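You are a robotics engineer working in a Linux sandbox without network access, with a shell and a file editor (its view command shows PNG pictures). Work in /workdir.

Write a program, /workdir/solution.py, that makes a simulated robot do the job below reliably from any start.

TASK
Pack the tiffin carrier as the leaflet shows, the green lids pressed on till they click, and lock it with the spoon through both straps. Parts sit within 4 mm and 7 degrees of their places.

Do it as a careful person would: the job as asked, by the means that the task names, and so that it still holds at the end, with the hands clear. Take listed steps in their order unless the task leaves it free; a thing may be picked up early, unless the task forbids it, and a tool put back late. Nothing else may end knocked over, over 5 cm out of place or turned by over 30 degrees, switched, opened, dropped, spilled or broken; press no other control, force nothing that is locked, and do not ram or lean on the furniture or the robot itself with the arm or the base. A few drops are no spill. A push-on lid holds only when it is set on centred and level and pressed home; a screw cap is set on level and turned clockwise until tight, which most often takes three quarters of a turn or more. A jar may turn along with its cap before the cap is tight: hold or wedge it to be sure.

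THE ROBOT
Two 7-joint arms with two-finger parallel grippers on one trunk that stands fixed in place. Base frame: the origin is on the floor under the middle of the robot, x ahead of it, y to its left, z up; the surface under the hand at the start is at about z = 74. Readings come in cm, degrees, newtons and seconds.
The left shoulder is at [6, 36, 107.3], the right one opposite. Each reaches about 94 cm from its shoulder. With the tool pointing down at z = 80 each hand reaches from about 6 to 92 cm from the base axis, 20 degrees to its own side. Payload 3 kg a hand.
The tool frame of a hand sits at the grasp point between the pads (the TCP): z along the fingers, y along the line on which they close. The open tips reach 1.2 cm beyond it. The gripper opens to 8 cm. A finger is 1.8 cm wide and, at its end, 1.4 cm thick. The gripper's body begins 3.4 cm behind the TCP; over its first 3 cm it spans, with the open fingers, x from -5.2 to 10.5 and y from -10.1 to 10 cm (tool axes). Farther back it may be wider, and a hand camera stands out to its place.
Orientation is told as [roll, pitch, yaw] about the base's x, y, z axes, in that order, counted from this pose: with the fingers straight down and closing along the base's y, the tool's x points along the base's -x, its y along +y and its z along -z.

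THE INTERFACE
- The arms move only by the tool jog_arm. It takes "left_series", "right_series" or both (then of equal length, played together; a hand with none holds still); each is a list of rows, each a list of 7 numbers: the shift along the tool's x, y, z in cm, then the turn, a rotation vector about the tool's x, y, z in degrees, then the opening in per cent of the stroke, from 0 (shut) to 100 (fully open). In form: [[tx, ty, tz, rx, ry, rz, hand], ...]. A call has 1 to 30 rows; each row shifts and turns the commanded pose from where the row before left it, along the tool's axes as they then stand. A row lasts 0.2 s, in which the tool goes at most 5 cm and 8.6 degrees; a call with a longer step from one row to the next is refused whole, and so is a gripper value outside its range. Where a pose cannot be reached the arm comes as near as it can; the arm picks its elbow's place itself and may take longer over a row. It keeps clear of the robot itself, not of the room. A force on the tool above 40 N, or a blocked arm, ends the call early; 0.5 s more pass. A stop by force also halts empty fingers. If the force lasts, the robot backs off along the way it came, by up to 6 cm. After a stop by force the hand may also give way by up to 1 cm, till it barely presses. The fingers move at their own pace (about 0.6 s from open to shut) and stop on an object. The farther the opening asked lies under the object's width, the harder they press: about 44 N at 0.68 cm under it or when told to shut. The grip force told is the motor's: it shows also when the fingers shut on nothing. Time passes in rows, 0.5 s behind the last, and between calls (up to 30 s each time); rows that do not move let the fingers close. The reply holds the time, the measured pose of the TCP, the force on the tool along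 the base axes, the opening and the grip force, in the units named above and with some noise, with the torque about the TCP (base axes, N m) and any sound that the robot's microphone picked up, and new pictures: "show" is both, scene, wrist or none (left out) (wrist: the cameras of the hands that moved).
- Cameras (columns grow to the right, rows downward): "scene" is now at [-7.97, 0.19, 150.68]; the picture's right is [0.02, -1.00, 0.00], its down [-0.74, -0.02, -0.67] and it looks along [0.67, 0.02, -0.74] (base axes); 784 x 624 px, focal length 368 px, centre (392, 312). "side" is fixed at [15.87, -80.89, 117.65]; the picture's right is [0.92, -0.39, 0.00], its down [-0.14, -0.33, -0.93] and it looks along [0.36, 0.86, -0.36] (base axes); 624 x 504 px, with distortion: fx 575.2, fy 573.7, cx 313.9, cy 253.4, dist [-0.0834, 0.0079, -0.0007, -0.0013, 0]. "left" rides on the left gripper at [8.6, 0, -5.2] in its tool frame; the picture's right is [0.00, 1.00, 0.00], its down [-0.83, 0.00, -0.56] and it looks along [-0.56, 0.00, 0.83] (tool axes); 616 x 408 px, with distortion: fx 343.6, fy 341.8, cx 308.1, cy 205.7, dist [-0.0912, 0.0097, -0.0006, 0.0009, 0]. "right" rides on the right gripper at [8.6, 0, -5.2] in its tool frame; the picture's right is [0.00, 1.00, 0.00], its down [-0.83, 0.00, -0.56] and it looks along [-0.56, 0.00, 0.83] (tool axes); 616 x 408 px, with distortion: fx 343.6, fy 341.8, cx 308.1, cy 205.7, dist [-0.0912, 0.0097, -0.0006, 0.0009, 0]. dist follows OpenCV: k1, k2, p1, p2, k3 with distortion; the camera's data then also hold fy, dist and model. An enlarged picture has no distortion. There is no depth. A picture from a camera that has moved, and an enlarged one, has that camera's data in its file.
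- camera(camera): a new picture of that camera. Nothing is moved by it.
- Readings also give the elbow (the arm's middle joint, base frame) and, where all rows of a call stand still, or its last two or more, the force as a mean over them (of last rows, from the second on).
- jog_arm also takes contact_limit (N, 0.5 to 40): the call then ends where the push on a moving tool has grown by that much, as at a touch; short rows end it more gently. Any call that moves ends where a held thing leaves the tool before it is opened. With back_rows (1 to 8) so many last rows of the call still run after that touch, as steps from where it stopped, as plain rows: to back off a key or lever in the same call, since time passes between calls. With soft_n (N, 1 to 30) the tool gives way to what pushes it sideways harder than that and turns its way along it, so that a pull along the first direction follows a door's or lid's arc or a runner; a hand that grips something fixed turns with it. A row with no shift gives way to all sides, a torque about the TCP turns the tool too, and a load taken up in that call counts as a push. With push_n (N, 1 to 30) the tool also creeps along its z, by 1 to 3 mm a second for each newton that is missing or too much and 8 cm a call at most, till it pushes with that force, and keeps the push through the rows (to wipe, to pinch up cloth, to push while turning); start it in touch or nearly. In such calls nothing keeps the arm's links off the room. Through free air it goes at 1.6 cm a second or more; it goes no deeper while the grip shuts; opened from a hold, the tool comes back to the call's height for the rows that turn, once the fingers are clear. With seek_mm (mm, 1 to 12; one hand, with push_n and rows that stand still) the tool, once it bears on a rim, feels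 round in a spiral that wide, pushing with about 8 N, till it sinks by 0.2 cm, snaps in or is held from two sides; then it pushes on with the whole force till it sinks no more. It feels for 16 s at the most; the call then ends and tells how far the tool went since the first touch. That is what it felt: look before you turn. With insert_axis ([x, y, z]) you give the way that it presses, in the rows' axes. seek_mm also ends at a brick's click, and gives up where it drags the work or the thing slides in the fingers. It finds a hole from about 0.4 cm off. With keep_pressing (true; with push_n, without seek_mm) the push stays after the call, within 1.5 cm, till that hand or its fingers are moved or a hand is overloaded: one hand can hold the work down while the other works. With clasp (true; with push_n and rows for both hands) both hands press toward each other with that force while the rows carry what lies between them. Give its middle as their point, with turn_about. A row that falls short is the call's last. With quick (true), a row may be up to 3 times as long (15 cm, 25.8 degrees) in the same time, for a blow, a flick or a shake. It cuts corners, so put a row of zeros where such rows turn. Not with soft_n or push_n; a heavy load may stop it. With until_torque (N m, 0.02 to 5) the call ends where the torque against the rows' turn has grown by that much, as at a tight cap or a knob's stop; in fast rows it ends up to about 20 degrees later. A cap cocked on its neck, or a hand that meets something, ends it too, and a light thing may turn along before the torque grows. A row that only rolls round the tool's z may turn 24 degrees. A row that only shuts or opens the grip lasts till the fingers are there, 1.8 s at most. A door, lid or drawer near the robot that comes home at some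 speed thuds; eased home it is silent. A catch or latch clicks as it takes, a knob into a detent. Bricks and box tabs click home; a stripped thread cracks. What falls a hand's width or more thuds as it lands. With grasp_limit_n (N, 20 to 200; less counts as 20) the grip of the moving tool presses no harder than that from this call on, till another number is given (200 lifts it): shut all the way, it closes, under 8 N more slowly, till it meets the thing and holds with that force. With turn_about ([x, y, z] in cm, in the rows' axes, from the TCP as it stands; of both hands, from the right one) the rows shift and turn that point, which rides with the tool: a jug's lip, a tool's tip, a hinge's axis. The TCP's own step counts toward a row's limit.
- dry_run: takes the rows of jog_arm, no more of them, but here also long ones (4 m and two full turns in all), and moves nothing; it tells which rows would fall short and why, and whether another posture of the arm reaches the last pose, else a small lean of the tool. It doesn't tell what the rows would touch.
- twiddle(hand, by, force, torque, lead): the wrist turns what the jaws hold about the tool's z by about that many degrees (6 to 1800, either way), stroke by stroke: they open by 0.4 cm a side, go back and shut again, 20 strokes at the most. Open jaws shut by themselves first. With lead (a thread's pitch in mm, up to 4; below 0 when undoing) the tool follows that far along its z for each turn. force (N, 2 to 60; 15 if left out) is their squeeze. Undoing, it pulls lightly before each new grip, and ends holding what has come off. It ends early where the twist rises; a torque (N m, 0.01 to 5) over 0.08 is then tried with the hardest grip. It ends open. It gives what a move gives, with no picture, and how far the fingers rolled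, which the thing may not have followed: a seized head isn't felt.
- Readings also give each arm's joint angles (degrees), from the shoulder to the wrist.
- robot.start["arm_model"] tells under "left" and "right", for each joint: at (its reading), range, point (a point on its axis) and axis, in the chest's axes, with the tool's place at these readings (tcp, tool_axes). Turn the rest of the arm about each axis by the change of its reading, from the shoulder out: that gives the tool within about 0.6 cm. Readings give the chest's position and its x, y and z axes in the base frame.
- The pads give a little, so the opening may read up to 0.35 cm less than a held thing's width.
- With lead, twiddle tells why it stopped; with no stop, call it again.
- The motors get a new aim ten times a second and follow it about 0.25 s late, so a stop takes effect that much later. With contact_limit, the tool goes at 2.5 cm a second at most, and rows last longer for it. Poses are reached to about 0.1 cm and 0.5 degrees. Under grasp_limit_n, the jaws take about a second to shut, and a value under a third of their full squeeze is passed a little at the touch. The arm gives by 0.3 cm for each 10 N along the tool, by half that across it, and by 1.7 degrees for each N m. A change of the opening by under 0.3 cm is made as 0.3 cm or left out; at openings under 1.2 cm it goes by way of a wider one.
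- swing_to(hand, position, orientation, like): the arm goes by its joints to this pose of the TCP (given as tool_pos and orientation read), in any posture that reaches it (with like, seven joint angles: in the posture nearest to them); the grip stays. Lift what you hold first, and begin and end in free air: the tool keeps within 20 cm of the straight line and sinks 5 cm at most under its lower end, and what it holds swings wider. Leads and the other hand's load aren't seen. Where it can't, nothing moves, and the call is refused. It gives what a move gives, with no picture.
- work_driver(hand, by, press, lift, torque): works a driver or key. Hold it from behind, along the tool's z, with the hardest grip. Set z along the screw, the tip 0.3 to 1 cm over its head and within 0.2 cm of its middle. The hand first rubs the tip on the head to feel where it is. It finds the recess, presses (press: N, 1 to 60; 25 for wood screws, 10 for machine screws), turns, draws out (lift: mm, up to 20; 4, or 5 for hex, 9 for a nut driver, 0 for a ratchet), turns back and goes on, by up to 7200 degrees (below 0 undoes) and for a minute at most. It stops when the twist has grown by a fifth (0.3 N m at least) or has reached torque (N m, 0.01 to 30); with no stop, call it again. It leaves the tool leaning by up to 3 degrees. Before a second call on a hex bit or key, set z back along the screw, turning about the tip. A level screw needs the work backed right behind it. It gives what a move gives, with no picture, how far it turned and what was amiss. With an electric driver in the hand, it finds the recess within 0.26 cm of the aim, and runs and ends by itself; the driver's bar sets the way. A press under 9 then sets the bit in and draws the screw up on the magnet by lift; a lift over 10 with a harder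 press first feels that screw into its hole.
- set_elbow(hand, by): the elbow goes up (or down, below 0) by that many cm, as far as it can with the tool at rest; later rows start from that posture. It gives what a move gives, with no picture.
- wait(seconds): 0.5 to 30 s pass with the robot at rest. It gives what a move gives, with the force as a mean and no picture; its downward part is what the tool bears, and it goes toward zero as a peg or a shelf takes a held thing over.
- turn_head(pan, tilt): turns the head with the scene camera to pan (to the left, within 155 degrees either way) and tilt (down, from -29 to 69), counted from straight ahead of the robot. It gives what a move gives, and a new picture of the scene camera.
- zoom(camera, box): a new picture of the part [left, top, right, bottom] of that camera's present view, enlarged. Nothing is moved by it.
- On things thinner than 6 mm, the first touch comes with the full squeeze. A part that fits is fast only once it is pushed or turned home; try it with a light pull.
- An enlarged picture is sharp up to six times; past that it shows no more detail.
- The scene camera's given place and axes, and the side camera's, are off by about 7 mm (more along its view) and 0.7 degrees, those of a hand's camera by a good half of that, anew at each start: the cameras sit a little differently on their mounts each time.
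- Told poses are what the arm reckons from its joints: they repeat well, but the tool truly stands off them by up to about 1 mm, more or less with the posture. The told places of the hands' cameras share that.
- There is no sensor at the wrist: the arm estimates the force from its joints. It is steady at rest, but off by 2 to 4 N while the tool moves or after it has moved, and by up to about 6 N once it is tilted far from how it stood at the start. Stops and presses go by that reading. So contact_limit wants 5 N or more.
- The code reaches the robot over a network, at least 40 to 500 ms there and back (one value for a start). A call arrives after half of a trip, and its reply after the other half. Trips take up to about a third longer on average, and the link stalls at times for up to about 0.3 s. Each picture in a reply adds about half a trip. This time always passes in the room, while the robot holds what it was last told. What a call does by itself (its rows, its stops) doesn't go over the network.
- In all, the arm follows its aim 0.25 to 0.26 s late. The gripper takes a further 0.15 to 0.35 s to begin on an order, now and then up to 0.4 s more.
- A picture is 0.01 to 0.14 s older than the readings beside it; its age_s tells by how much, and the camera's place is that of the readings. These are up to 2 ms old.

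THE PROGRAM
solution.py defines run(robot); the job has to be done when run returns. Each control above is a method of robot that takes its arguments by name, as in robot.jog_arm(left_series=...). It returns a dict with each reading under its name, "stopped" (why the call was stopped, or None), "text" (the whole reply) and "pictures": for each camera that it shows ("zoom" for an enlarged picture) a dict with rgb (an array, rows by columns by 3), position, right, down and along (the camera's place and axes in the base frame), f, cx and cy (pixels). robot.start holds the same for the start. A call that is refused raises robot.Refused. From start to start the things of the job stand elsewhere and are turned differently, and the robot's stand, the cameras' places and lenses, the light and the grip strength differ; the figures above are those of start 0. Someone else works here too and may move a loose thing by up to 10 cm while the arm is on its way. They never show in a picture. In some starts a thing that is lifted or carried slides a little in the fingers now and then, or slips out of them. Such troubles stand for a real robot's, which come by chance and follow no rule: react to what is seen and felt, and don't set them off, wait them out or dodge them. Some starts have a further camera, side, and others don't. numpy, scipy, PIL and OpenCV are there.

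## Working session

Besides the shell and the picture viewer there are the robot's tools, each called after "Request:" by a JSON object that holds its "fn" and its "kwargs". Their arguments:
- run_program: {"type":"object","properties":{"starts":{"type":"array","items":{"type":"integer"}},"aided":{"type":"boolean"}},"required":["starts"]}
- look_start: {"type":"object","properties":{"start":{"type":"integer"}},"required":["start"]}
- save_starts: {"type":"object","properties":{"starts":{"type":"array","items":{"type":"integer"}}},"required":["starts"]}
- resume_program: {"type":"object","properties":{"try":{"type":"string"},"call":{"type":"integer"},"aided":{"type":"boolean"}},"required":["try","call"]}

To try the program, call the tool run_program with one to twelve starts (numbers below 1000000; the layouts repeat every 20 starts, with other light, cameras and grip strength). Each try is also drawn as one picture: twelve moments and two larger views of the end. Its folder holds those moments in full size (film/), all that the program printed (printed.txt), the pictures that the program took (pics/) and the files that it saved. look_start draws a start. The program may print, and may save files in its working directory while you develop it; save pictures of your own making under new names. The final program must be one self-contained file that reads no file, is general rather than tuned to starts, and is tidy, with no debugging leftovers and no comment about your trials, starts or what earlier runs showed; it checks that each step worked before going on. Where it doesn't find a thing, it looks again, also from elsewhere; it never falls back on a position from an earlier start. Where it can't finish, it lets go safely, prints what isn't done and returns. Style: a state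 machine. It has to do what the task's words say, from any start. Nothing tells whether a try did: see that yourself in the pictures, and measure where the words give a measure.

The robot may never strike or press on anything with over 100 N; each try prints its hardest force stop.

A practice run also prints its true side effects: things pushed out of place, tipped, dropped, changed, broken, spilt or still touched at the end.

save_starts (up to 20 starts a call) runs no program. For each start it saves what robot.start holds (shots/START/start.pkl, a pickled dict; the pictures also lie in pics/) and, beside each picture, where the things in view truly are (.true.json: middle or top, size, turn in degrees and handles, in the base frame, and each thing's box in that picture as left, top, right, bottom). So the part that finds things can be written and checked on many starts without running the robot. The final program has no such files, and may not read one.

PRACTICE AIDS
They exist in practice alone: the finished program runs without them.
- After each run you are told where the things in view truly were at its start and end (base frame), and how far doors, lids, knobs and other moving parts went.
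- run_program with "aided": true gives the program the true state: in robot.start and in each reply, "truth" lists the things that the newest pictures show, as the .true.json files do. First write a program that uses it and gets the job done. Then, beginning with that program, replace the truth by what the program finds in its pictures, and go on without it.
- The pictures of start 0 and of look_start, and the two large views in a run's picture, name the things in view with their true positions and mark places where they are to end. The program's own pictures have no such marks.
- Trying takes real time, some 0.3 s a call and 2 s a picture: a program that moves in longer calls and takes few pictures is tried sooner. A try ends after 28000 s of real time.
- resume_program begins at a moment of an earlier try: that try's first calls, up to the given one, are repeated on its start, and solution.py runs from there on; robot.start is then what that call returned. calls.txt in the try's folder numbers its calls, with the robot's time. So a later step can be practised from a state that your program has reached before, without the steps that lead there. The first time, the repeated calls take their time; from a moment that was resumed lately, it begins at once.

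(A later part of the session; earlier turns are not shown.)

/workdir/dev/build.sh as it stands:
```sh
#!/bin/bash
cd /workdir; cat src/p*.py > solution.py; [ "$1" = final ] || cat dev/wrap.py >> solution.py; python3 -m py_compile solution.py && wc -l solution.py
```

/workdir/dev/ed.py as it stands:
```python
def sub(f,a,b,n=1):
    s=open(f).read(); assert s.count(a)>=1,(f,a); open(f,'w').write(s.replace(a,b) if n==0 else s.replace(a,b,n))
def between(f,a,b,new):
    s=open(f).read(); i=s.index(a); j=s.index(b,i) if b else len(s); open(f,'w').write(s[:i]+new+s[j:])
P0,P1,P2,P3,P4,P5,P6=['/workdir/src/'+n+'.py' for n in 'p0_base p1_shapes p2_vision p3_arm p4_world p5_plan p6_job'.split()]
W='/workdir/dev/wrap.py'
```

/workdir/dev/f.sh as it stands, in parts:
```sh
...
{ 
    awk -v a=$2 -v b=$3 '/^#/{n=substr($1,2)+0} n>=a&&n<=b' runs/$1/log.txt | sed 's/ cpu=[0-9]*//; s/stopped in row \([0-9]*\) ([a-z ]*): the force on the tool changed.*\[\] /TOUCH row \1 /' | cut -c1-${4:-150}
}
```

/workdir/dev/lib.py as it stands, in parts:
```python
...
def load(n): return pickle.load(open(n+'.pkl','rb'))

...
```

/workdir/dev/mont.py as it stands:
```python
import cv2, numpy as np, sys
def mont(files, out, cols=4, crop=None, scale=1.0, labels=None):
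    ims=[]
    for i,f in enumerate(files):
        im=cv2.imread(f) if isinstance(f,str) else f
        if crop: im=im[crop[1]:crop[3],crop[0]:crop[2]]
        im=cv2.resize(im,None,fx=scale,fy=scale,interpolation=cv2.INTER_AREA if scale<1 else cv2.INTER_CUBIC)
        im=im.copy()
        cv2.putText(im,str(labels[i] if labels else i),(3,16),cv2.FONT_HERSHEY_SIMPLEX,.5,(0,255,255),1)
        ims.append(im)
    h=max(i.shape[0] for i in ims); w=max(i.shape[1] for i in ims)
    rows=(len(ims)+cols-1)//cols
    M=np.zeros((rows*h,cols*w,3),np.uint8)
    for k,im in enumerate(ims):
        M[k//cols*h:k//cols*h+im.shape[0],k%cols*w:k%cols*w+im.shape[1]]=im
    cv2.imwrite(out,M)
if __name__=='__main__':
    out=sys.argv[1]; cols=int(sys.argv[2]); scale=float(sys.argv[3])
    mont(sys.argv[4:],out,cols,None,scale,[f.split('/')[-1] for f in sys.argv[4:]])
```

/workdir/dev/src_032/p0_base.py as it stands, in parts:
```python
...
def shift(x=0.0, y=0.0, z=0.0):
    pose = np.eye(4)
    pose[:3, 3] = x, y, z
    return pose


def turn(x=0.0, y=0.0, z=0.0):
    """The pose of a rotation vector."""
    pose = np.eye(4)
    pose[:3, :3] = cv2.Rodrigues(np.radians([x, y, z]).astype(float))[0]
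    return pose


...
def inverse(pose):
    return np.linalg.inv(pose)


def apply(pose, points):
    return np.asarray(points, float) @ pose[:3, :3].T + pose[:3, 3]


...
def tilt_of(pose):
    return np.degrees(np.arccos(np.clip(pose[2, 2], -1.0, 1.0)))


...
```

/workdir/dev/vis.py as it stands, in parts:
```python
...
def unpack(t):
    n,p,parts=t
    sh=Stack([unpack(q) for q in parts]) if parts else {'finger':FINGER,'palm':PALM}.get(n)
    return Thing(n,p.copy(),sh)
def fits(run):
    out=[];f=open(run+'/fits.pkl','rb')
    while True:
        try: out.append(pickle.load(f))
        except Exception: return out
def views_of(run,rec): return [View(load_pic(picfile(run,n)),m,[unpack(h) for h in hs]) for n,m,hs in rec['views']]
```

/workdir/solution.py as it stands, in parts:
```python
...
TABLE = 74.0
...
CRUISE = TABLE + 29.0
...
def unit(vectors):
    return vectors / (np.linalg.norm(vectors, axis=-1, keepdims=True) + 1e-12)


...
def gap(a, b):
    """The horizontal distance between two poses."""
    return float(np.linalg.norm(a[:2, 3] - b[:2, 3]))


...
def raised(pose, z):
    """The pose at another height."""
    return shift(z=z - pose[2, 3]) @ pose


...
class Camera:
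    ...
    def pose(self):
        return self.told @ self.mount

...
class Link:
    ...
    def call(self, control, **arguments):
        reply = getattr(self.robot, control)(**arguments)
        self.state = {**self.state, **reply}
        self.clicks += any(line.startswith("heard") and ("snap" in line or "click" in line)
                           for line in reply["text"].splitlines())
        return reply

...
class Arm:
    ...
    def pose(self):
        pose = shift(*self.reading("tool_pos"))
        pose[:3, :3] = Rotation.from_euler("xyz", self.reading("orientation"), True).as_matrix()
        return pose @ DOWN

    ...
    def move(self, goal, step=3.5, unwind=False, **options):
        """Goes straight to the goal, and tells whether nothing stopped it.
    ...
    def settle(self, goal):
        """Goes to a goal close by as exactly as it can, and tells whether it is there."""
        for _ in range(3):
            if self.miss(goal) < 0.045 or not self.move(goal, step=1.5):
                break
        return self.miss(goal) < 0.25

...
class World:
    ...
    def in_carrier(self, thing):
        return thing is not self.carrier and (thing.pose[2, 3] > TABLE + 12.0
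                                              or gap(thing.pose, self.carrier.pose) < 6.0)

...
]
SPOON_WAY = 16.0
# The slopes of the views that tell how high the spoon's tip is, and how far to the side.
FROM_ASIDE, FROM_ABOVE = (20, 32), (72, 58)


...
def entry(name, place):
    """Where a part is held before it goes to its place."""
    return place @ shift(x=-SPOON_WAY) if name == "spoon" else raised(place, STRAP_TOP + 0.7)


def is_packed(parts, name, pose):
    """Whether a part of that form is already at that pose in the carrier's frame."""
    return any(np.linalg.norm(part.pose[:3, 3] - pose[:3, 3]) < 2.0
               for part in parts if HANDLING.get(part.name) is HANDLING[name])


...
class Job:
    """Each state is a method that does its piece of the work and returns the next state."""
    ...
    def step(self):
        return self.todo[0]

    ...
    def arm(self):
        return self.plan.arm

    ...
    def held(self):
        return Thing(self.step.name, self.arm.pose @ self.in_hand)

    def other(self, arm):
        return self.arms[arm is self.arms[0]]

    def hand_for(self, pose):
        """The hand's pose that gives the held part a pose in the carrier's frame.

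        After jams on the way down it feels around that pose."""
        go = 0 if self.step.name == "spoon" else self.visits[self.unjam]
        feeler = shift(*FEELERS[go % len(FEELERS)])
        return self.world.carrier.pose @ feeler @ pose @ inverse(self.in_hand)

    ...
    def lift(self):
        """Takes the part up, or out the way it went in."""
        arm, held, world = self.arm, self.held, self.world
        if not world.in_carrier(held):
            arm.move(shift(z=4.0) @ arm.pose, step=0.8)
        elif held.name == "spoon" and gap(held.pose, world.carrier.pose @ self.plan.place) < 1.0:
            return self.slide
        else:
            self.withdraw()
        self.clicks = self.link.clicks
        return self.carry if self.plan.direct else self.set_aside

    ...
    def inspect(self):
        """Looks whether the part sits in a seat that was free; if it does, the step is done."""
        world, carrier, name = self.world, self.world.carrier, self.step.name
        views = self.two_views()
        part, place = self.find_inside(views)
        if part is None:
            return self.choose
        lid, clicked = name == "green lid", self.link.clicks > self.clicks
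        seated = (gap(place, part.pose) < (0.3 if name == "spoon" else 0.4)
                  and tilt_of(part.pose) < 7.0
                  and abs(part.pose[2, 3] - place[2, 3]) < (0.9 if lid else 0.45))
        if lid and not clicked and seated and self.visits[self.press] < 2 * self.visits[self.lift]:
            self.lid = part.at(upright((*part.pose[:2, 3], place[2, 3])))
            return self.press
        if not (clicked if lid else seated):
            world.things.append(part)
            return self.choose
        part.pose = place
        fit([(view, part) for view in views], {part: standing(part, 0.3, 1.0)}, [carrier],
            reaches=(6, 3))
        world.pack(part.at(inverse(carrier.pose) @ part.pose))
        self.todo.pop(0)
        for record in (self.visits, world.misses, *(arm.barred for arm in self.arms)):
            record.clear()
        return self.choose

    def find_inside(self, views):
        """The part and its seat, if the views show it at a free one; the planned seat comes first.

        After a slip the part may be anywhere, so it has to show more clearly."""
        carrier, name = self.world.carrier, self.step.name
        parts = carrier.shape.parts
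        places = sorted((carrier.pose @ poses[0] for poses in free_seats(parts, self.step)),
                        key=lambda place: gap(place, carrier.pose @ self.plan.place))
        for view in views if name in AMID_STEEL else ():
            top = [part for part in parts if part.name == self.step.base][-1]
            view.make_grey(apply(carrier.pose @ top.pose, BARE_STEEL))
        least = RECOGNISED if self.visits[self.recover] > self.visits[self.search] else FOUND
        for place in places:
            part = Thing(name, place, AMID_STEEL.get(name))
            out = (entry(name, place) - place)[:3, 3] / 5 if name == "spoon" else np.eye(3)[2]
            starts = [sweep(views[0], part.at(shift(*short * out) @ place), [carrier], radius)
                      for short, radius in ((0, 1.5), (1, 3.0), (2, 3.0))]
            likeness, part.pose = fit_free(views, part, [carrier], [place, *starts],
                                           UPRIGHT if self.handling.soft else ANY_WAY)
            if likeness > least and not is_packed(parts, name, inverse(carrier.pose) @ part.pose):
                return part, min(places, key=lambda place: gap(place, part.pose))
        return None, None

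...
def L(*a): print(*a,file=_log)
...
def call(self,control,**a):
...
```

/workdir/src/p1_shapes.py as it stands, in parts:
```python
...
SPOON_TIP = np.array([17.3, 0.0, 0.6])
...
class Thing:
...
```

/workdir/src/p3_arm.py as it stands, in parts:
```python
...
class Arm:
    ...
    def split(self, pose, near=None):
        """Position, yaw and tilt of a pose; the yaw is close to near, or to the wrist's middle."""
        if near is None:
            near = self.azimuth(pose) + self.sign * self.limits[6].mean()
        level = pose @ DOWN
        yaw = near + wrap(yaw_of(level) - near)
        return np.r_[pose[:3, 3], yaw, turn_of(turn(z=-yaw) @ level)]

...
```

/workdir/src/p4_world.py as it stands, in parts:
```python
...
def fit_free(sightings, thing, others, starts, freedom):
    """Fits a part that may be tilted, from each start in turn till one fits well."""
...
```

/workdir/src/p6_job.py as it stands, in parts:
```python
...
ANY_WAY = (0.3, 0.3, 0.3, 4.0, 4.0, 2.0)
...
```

```bash
cd /workdir && for s in 123 121; do echo == $s; awk '/INJECT/{p=1} p' runs/037_start$s/log.txt | sed 's/ cpu=[0-9]*//; s/stopped in row \([0-9]*\) ([a-z ]*): the force on the tool changed.*\[\] /TOUCH row \1 /' | grep -v lookout | cut -c1-150 | head -62; done
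```

```text
== 123
   INJECT pitch 3.0 dy 0.00
     #606 SLIDE spoon aim_spoon [0.0,-0.0,-0.0,3.0,0.3] w 2.86 z 91
#608 t=1093 THREAD spoon
   feel 0.03 miss 0.05 F [-0.7, -1.0, 3.5]
     #612 SLIDE spoon thread [-0.1,-0.1,-0.4,3.0,-0.3] w 2.86 z 91
     #613 SLIDE spoon thread [-0.1,0.1,-0.3,2.0,-0.0] w 2.86 z 91
   feel -0.02 miss 0.07 F [0.4, -4.3, 5.2]
     #615 SLIDE spoon thread [-0.0,-0.1,-0.4,3.0,0.1] w 2.86 z 91
   feel 0.10 miss 0.10 F [2.7, -4.8, 5.8]
#615 t=1108 RELEASE spoon
   grip 4.2 4.16 0.0 F [2.1, -2.6, 2.5]
#619 t=1119 INSPECT spoon
   loc p121r carrier L0.55 q0.55 n706 d [-0.33,0.01,-0.07] -0.3 err[0.06,-0.08,0.0] yaw0.2 
   loc p122r carrier L0.56 q0.56 n734 d [-0.0,0.12,-0.0] 0.7 err[0.18,-0.07,-0.0] yaw0.9 
   free ['p121r', 'p122r'] spoon L0.57 d [-0.09,0.09,-0.46] [0.2,-7.0,-0.2] err[0.04,0.14,0.16] yaw0.3 TILT7 tip [-7.31,-0.03,1.63]
#624 t=1125 CHOOSE spoon
   plan right cost 0.2  lean -18 [50.4,-27.4,90.3] yaw 92 place [9.7,-0.0,16.78] 180
#626 t=1130 GRASP spoon
   feel -0.01 miss 0.10 F [0.8, -2.2, 3.5]
   grip 0.0 2.87 30.1 F [1.6, -2.6, 1.9]
#632 t=1143 LIFT spoon
#632 t=1143 SLIDE spoon
   feel 0.06 miss 0.07 F [1.8, -2.5, 2.8]
#633 t=1144 RELEASE spoon
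   grip 4.2 4.17 0.0 F [1.8, -2.6, 2.4]
#636 t=1150 INSPECT spoon
   loc p123r carrier L0.55 q0.55 n713 d [0.13,-0.04,0.07] -0.3 err[0.07,-0.11,0.0] yaw0.2 
   loc p124r carrier L0.56 q0.56 n730 d [-0.07,0.11,-0.01] 0.7 err[0.18,-0.03,-0.01] yaw0.9 
   free ['p123r', 'p124r'] spoon L0.45 d [-0.03,-0.05,-0.43] [0.2,-4.4,2.2] err[-0.14,0.13,0.19] yaw1.7 TILT7 tip [-7.46,-0.61,0.89]
#641 t=1157 CHOOSE 
#641 t=1157 FINISH 
== 121
   INJECT pitch 3.6 dy 0.00
     #587 SLIDE spoon aim_spoon [0.0,0.1,0.0,3.0,-0.8] w 2.86 z 91
#589 t=1147 THREAD spoon
   feel 0.03 miss 0.08 F [-2.6, -0.9, -2.3]
     #593 SLIDE spoon thread [-0.3,0.0,-0.9,8.0,1.0] w 2.86 z 91
   feel 0.07 miss 0.08 F [-4.0, -1.5, -1.3]
#595 t=1160 UNJAM spoon
     #596 SLIDE spoon unjam [0.2,-0.0,0.4,-3.0,-1.0] w 2.86 z 91
   loc p117r carrier L0.51 q0.51 n529 d [1.12,-0.16,-0.01] -0.4 err[-0.24,-0.13,0.01] yaw-0.7 
     #598 SLIDE spoon unjam [0.1,0.1,0.3,-2.0,0.0] w 2.86 z 91
   loc p118r carrier L0.54 q0.54 n432 d [1.12,-0.15,-0.04] -0.5 err[-0.24,-0.12,-0.02] yaw-0.9 
   loc p119r carrier L0.56 q0.56 n359 d [1.13,-0.17,-0.03] -0.5 err[-0.23,-0.14,-0.01] yaw-0.8 
   loc p120r carrier L0.53 q0.53 n320 d [1.13,-0.19,-0.03] -0.8 err[-0.23,-0.16,-0.02] yaw-1.2 
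   loc p121r carrier L0.44 q0.44 n304 d [1.17,-0.15,-0.02] -0.2 err[-0.19,-0.12,-0.0] yaw-0.6 
#605 t=1176 ALIGN spoon
#605 t=1176 AIM_SPOON spoon
   loc p122L carrier L0.52 q0.52 n679 d [1.32,-0.08,-0.01] 1.1 err[-0.05,-0.04,0.01] yaw0.8 
   free ['p122L', 'p123L'] spoon L0.64 d [0.01,0.06,-0.88] [0.2,-3.5,0.2] err[-0.22,0.24,0.39] yaw-0.1 TILT4 tip [-9.68,0.18,0.23]
#612 t=1186 AIM_SPOON spoon
     #613 SLIDE spoon aim_spoon [0.1,-0.0,0.2,-5.0,0.4] w 2.86 z 92
   loc p124L carrier L0.51 q0.51 n721 d [0.06,-0.18,-0.0] 0.2 err[-0.07,-0.05,0.0] yaw0.7 
   free ['p124L', 'p125L'] spoon L0.73 d [0.05,-0.04,-0.13] [-0.2,-0.6,0.0] err[-0.12,0.21,0.16] yaw-0.5 TILT1 tip [-8.38,0.04,0.01]
   INJECT pitch 0.0 dy -0.57
#623 t=1206 THREAD spoon
   feel 0.17 miss 0.17 F [-4.5, -1.2, -2.6]
#626 t=1211 UNJAM spoon
   loc p127r carrier L0.57 q0.57 n361 d [0.58,-0.25,-0.03] -1.0 err[-0.3,-0.24,-0.03] yaw-0.8 
#628 t=1214 ALIGN spoon
#628 t=1214 AIM_SPOON spoon
   loc p128L carrier L0.54 q0.54 n695 d [0.79,-0.14,0.0] 0.5 err[-0.1,-0.11,0.01] yaw0.7 
   free ['p128L', 'p129L'] spoon L0.63 d [0.04,0.65,0.16] [0.7,1.4,-0.4] err[-0.1,0.21,0.33] yaw-1.4 TILT1 tip [-9.14,0.54,-0.29]
#636 t=1228 THREAD spoon
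   feel -0.01 miss 0.03 F [-0.2, -0.9, -2.3]
     #641 jog_arm TOUCH row 3 F [-0.5, -1.2, -1.2] [45.59, -3.86, 91.63]
     #642 SLIDE spoon thread [-0.1,0.1,-0.2,2.0,-0.1] w 2.86 z 92
   feel 0.16 miss 0.16 F [-4.6, -0.7, -1.0]
#643 t=1242 UNJAM spoon
   loc p132r carrier L0.54 q0.54 n575 d [0.46,-0.22,-0.01] -0.7 err[-0.36,-0.21,-0.0] yaw-0.6 
   loc p133r carrier L0.55 q0.55 n471 d [0.49,-0.23,-0.02] -1.0 err[-0.33,-0.21,-0.01] yaw-0.9 
   loc p134r carrier L0.56 q0.56 n432 d [0.32,-0.17,-0.02] -0.5 err[-0.51,-0.17,-0.01] yaw-0.4 
     #650 SLIDE spoon unjam [0.1,-0.1,0.2,-1.0,0.3] w 2.86 z 92
   loc p135r carrier L0.54 q0.54 n394 d [0.29,-0.25,-0.04] -1.1 err[-0.53,-0.25,-0.03] yaw-1.0 
   loc p136r carrier L0.51 q0.51 n371 d [0.42,-0.28,-0.03] -1.4 err[-0.4,-0.26,-0.02] yaw-1.3 
#653 t=1258 ALIGN spoon
#653 t=1258 AIM_SPOON spoon
   loc p137L carrier L0.56 q0.56 n706 d [0.66,-0.15,0.0] 0.6 err[-0.17,-0.12,0.01] yaw0.7 
   free ['p137L', 'p138L'] spoon L0.73 d [-0.11,-0.08,-0.14] [-0.6,-1.4,0.5] err[-0.17,0.21,0.19] yaw-0.1 TILT2 tip [-9.09,0.3,0.45]
#660 t=1269 AIM_SPOON spoon
   loc p139L carrier L0.57 q0.57 n732 d [0.08,-0.11,-0.01] -0.0 err[-0.16,-0.12,0.01] yaw0.5 
   free ['p139L', 'p140L'] spoon L0.75 d [0.0,-0.01,0.01] [-0.3,0.2,-0.0] err[-0.2,0.14,0.17] yaw-0.4 tip [-8.44,0.06,0.0]
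#670 t=1287 THREAD spoon
   feel 0.08 miss 0.11 F [-1.7, -0.2, -1.2]
   feel 0.01 miss 0.05 F [-0.6, 1.0, 0.4]
     #677 jog_arm TOUCH row 6 F [-1.2, 1.0, -0.1] [48.05, -3.64, 91.77]
   feel 0.04 miss 0.08 F [-1.2, 1.0, -0.1]
#677 t=1302 RELEASE spoon
   grip 4.2 4.17 0.2 F [-1.8, 0.7, -0.6]
#681 t=1311 INSPECT spoon
   loc p143r carrier L0.53 q0.53 n675 d [0.01,-0.1,-0.0] 0.1 err[-0.18,-0.13,0.01] yaw0.3 
   loc p144r carrier L0.54 q0.54 n716 d [-0.04,-0.09,0.01] 0.2 err[-0.22,-0.22,0.02] yaw0.5 
   free ['p143r', 'p144r'] spoon L0.65 d [0.06,-0.08,-0.09] [-1.0,-0.3,-0.0] err[-0.02,-0.13,-0.03] yaw-0.5 tip [7.65,-0.07,-0.01]
#686 t=1318 CHOOSE 
```

```bash
cd /workdir && cat dev/grid.py | head -30; python3 dev/grid.py 500 3 037_start123:120 037_start123:121 037_start123:122 037_start123:123 037_start123:124 037_start123:119
```

```text
# usage: grid.py width cols run:pic ... -> /tmp/show.png
import sys,cv2,numpy as np,glob
w,cols=int(sys.argv[1]),int(sys.argv[2]); ims=[]
for a in sys.argv[3:]:
    r,p=a.split(':')[:2]; f=glob.glob(f'/workdir/runs/{r}/pics/{p}_*.png')[0]; im=cv2.imread(f)
    if a.count(':')>1:
        x,y,h=map(int,a.split(':')[2].split(',')); im=im[max(0,y-h):y+h,max(0,x-h*3//2):x+h*3//2]
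    im=cv2.resize(im,(w,w*2//3),interpolation=cv2.INTER_CUBIC); cv2.putText(im,p,(5,20),0,0.7,(0,255,255),2); ims.append(im)
while len(ims)%cols: ims.append(ims[0]*0)
cv2.imwrite('/tmp/show.png',np.vstack([np.hstack(ims[i:i+cols]) for i in range(0,len(ims),cols)]))Traceback (most recent call last):
  File "/workdir/dev/grid.py", line 5, in <module>
    r,p=a.split(':')[:2]; f=glob.glob(f'/workdir/runs/{r}/pics/{p}_*.png')[0]; im=cv2.imread(f)
                            ~~~~~~~~~~~~~~~~~~~~~~~~~~~~~~~~~~~~~~~~~~~~~~^^^
IndexError: list index out of range
```

View /tmp/show.png

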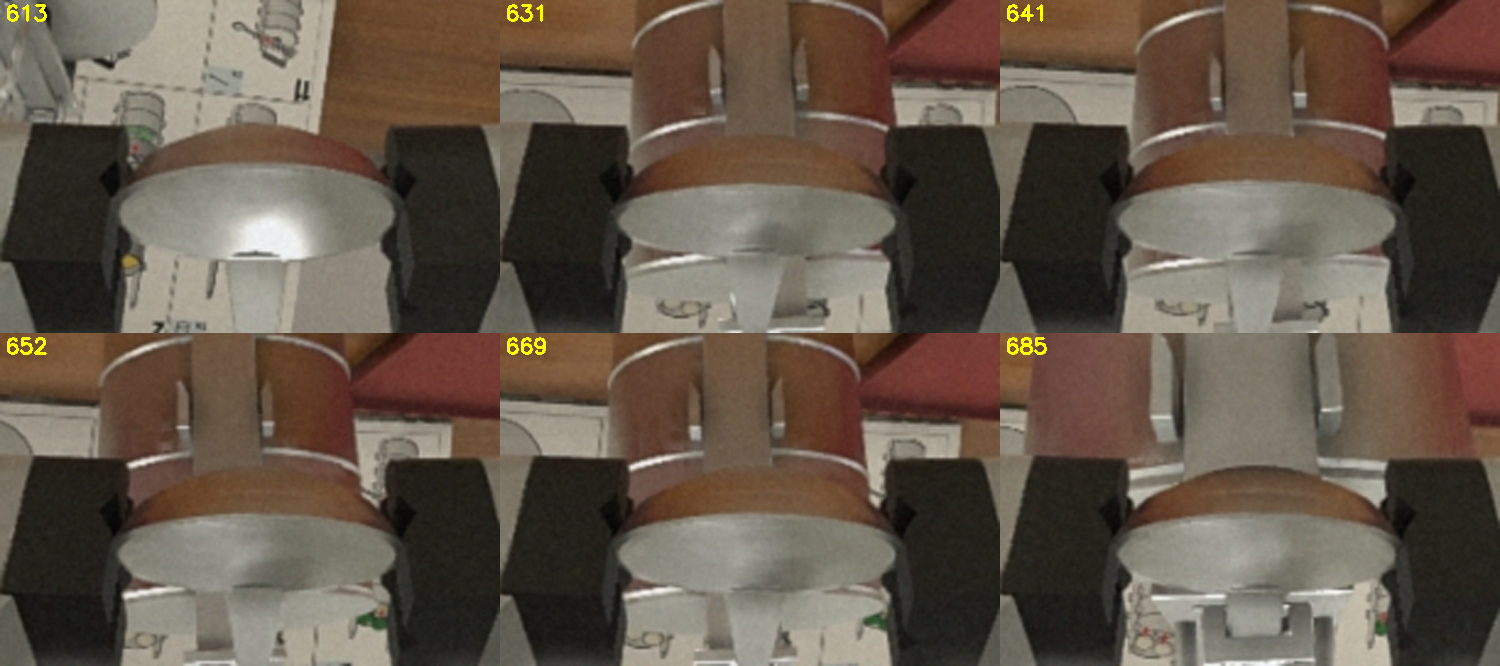

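```bash
cd /workdir && ls runs/037_start123/pics | grep png | tail -8; ls runs/037_start123/film | tail -4; P=$(ls runs/037_start123/pics | grep png | tail -6 | cut -d_ -f1 | sed 's/^/037_start123:/'); python3 dev/grid.py 600 3 $P
```

```text
654_zoom.png
656_zoom.png
665_zoom.png
668_zoom.png
676_right.png
678_right.png
694_right.png
696_right.png
08_700s.png
09_866s.png
10_1015s.png
11_1161s.png
```

View /tmp/show.png

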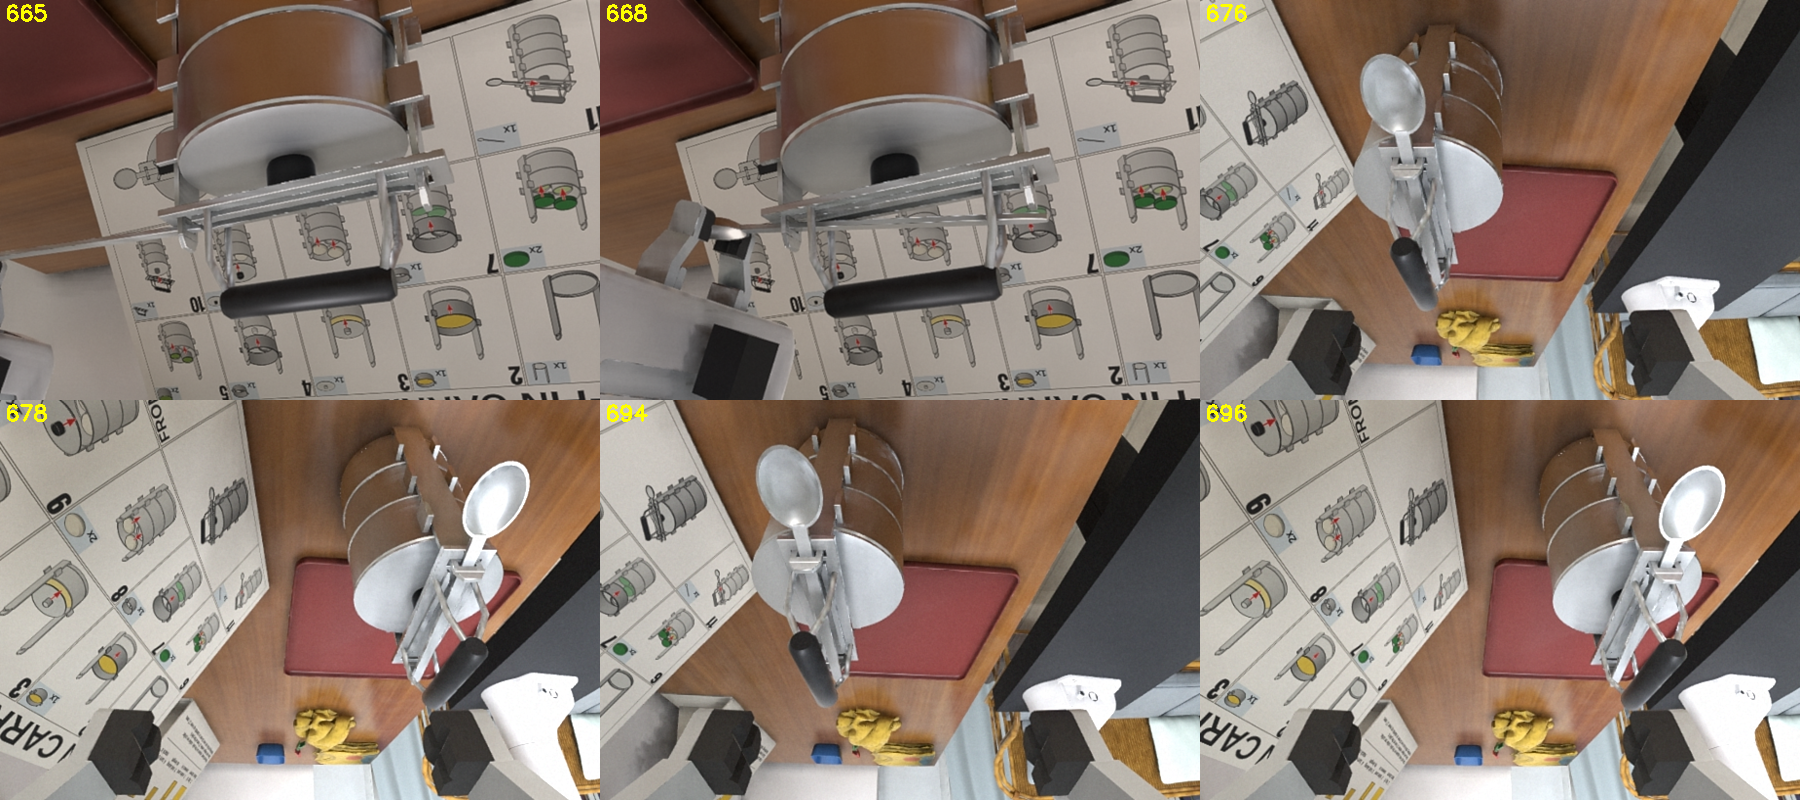

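```bash
cd /workdir && cat dev/vis.py | head -60; cat > /tmp/t.py <<'EOF'
import sys,glob,pickle,numpy as np
sys.path.insert(0,'/workdir')
src=''.join(open(f).read() for f in sorted(glob.glob('/workdir/src/p*.py'))); exec(src)
out=[]
for f in sorted(glob.glob('/workdir/runs/0[23]*/fits.pkl')):
    h=open(f,'rb')
    try:
        while 1:
            r=pickle.load(h)
            if r['tag']=='free' and r['state']=='inspect' and r['thing'][0]=='spoon':
                c=r['others'][0][1]; tip=apply(inverse(c)@r['thing'][1],SPOON_TIP)-(0,0,17.38)
                out.append((round(float(np.linalg.norm(tip[1:])),2),f.split('/')[3],np.round(tip,2).tolist(),round(r['score'],2),round(tilt_of(r['thing'][1]),1)))
    except EOFError: pass
    except Exception as e: print(f,e)
out.sort(); print(len(out)); print(np.percentile([o[0] for o in out],[50,75,90]))
for o in out[-14:]: print(o)
print(sorted(o[3] for o in out)[:12])
EOF
python3 /tmp/t.py
```

```text
import pickle,glob,time,sys
import numpy as np, cv2
G={}
for f in sorted(glob.glob('/workdir/src/p*.py')): exec(compile(open(f).read(),f,'exec'),G)
globals().update({k:v for k,v in G.items() if not k.startswith('__')})
NAMES={'tin tray':'tin tray','lunch tray':'lunch tray','tiffin leaflet':'leaflet','tiffin carrier frame':'frame','rice tin':'rice tin','small inner plate':'inner plate','empty tiffin tin':'empty tin','tiffin lid':'tiffin lid','tiffin handle':'handle','long locking spoon':'spoon','chutney pot':'chutney pot','small white idli':'idli','green pot lid':'green lid'}
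def true_things(TT):
    out=[]
    for t in TT or []:
        if t['name'] not in NAMES: continue
        n=NAMES[t['name']]; z=t['foot_top_z'][0]
        p=upright((*t['centre'][:2],z),t['yaw'])
        if n=='spoon': p=p@shift(7.6,0,0)@turn(z=180)
        th=Thing(n,p); th.tilt=t['tilt']; out.append(th)
    return out
def draw(view,things,scale=1,others=(),crop=None):
    im=np.uint8(np.clip(view.rgb*200,0,255))[:,:,::-1].copy()
    im=cv2.resize(im,None,fx=scale,fy=scale,interpolation=cv2.INTER_CUBIC); allp=[]
    for t in things:
        m=Match(view,t,[o for o in [*things,*others] if o is not t],3)
        if not m.count: continue
        px=view.project(m.points)[0]; w=m.pull(np.zeros(m.count),1.2)[1]; allp.append(px)
        for p,k in zip(px,w):
            cv2.circle(im,tuple(np.int32(((p+.5)*scale-.5)*16)),14 if scale<2 else 20,(255,80,0) if k>.5 else (0,0,255),-1,cv2.LINE_AA,4)
        cv2.putText(im,'%.2f'%m.quality,tuple(np.int32(px.mean(0)*scale)),0,.5,(0,255,255),1)
    if crop and allp:
        p=np.vstack(allp)*scale; a=np.maximum(p.min(0)-crop,0).astype(int); b=(p.max(0)+crop).astype(int); im=im[a[1]:b[1],a[0]:b[0]]
    return im
sys.path.insert(0,'/workdir/dev')
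from mont import mont
def shots(run): return pickle.load(open(run+'/shots.pkl','rb'))
RUNS=sorted(f[:-10] for f in glob.glob('/workdir/runs/01[23]_*/shots.pkl'))
import json,re,os
from PIL import Image
def picfile(run,name):
    fs=[f for f in sorted(glob.glob(run+'/pics/*.png'),key=lambda f:int(os.path.basename(f).split('_')[0])) if not os.path.basename(f).startswith('000_')]
    return fs[int(re.search(r'\d+',name).group())-1]
def load_pic(f):
    p=json.load(open(f[:-4]+'.json')); p['rgb']=np.array(Image.open(f).convert('RGB')); return p
def unpack(t):
    n,p,parts=t
    sh=Stack([unpack(q) for q in parts]) if parts else {'finger':FINGER,'palm':PALM}.get(n)
    return Thing(n,p.copy(),sh)
def fits(run):
    out=[];f=open(run+'/fits.pkl','rb')
    while True:
        try: out.append(pickle.load(f))
        except Exception: return out
def views_of(run,rec): return [View(load_pic(picfile(run,n)),m,[unpack(h) for h in hs]) for n,m,hs in rec['views']]
72
[0.14  0.19  0.269]
(0.21, '029_start50', [7.54, -0.05, -0.2], np.float64(0.61), np.float64(1.0))
(0.21, '037_start122', [6.12, -0.07, 0.19], np.float64(0.63), np.float64(2.7))
(0.24, '026_start47', [7.59, 0.08, -0.23], np.float64(0.63), np.float64(1.6))
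(0.25, '020_start3', [-7.73, 0.04, -0.24], np.float64(0.72), np.float64(1.9))
(0.25, '037_start120', [-6.16, 0.14, -0.21], np.float64(0.56), np.float64(1.8))
(0.26, '035_start113', [7.75, 0.18, -0.18], np.float64(0.67), np.float64(0.9))
(0.27, '031_start69', [7.01, -0.26, 0.07], np.float64(0.64), np.float64(3.3))
(0.32, '036_start108', [7.69, 0.03, -0.32], np.float64(0.56), np.float64(1.2))
(0.33, '030_start63', [-7.66, 0.07, -0.32], np.float64(0.6), np.float64(0.6))
(0.34, '031_start69', [7.47, -0.33, -0.07], np.float64(0.54), np.float64(1.1))
(0.53, '030_start62', [7.5, 0.51, -0.14], np.float64(0.72), np.float64(0.2))
(1.08, '037_start123', [-7.46, -0.61, 0.89], np.float64(0.45), np.float64(4.3))
(1.2, '023_start12', [-8.01, -1.14, -0.36], np.float64(0.3), np.float64(1.4))
(1.63, '037_start123', [-7.31, -0.03, 1.63], np.float64(0.57), np.float64(6.9))
[np.float64(0.3), np.float64(0.45), np.float64(0.53), np.float64(0.54), np.float64(0.54), np.float64(0.56), np.float64(0.56), np.float64(0.57), np.float64(0.57), np.float64(0.58), np.float64(0.6), np.float64(0.6)]
```

```bash
cd /workdir && cat > /tmp/t.py <<'EOF'
import sys; sys.path.insert(0,'/workdir/dev')
from vis import *
for run in ['037_start123','030_start62','037_start121','036_start108','031_start69']:
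    run='/workdir/runs/'+run
    for r in fits(run):
        if r['tag']=='free' and r['state']=='inspect' and r['thing'][0]=='spoon':
            vs=views_of(run,r); c=unpack(r['others'][0]); place=r['start']
            res=[]
            for st in (place, place@shift(z=-0.45)@turn(y=-7)):
                s,p=fit_free(vs,Thing('spoon',st),[c],[st],ANY_WAY)
                res.append((round(float(s),2),np.round(apply(inverse(c.pose)@p,SPOON_TIP)-(0,0,17.38),2).tolist(),round(float(tilt_of(p)),1)))
            print(run[-12:],res)
EOF
python3 /tmp/t.py
```

```text
037_start123 [(0.57, [-7.31, -0.03, 1.63], 6.9), (0.57, [-7.31, -0.03, 1.63], 6.9)]
037_start123 [(0.41, [-7.49, 0.43, 0.13], 1.9), (0.56, [-7.41, -0.08, 1.68], 7.0)]
/030_start62 [(0.72, [7.5, 0.51, -0.14], 0.2), (0.72, [7.5, 0.51, -0.13], 0.2)]
037_start121 [(0.65, [7.65, -0.07, -0.01], 1.1), (0.66, [7.65, -0.07, -0.01], 1.1)]
036_start108 [(0.56, [7.69, 0.03, -0.32], 1.2), (0.55, [7.69, 0.03, -0.31], 1.2)]
/031_start69 [(0.64, [7.01, -0.26, 0.07], 3.3), (0.65, [6.93, -0.26, 0.03], 2.4)]
/031_start69 [(0.54, [7.47, -0.33, -0.07], 1.1), (0.54, [7.47, -0.33, -0.07], 1.1)]
```

```bash
cd /workdir && cat > /tmp/e.py <<'EOF'
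from ed import *
sub(P5,'''def is_packed(parts, name, pose):''','''def is_threaded(spoon, place):
    """Whether the tip of a spoon at that pose is in line with the straps' holes."""
    return np.linalg.norm((apply(inverse(place) @ spoon, SPOON_TIP) - SPOON_TIP)[1:]) < 0.7


def is_packed(parts, name, pose):''')
sub(P5,'''SPOON_WAY = 16.0
''','''SPOON_WAY = 16.0
# How the spoon lies, from its place, if it has gone through one strap and over the other.
OVER_STRAP = shift(z=-0.45) @ turn(y=-7.0)
''')
sub(P6,'''        arm, held, world = self.arm, self.held, self.world
        if not world.in_carrier(held):
            arm.move(shift(z=4.0) @ arm.pose, step=0.8)
        elif held.name == "spoon" and gap(held.pose, world.carrier.pose @ self.plan.place) < 1.0:
''','''        arm, held, place = self.arm, self.held, self.world.carrier.pose @ self.plan.place
        if not self.world.in_carrier(held):
            arm.move(shift(z=4.0) @ arm.pose, step=0.8)
        elif held.name == "spoon" and gap(held.pose, place) < 1.0 and is_threaded(held.pose, place):
''')
sub(P6,'''        seated = (gap(place, part.pose) < (0.3 if name == "spoon" else 0.4)
                  and tilt_of(part.pose) < 7.0
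                  and abs(part.pose[2, 3] - place[2, 3]) < (0.9 if lid else 0.45))
''','''        seated = (gap(place, part.pose) < 0.4 and tilt_of(part.pose) < 7.0
                  and abs(part.pose[2, 3] - place[2, 3]) < (0.9 if lid else 0.45))
        if name == "spoon":
            seated = seated and gap(place, part.pose) < 0.3 and is_threaded(part.pose, place)
''')
sub(P6,'''            likeness, part.pose = fit_free(views, part, [carrier], [place, *starts],
''','''            starts += [place @ OVER_STRAP] * (name == "spoon")
            likeness, part.pose = fit_free(views, part, [carrier], [place, *starts],
''')
EOF
PYTHONPATH=dev python3 /tmp/e.py; cat > dev/inject.py <<'EOF'

# ======== injected troubles ========
_seed=lambda self:int(abs(self.link.robot.start['left_tool_pos'][0])*100+abs(self.link.robot.start['right_tool_pos'][1])*10000)
_thread=Job.thread
def _th(self):
    k=self.visits[self.thread]; rng=np.random.default_rng(_seed(self)+k)
    if k==1:
        pitch=rng.uniform(2.7,3.3)
        L('   INJECT pitch %.1f'%pitch); print('inject %.1f'%pitch,end='; ')
        p=shift(15.8,0,0.6); self.in_hand=self.in_hand@p@turn(y=pitch)@inverse(p)
        self.arm.settle(self.hand_for(entry('spoon',self.plan.place)))
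    return _thread(self)
Job.thread=_th
_carry=Job.carry
def _ca(self):
    rng=np.random.default_rng(_seed(self)); which=rng.choice(13,3,replace=False); n=13-len(self.todo)
    if n in which and self.visits[self.carry]==1:
        rng=np.random.default_rng(_seed(self)+n); arm=self.arm
        arm.move(raised(arm.pose,rng.uniform(TABLE+10,CRUISE))); d=self.world.carrier.pose[:3,3]-self.held.pose[:3,3]; d[2]=0
        way=max(min(np.linalg.norm(d)-16,12)*rng.uniform(0,1),0.3)
        if arm.pose[2,3]<TABLE+20: way=0.3
        arm.move(shift(*unit(d)*way)@arm.pose); print('drop',self.step.name,'z%.0f'%arm.pose[2,3],end='; '); L('   INJECT drop')
        self.link.call('jog_arm',**{arm.side+'_series':[[0,0,0,0,0,0,float(100*min(8,arm.width+2.5)/8)]]*5})
        self.link.call('jog_arm',**{arm.side+'_series':[[0,0,0,0,0,0,0.0]]*5}); arm.load=0; raise Slipped
    return _carry(self)
Job.carry=_ca
EOF
dev/build.sh && cat dev/inject.py >> solution.py
```

```text
2180 solution.py
```

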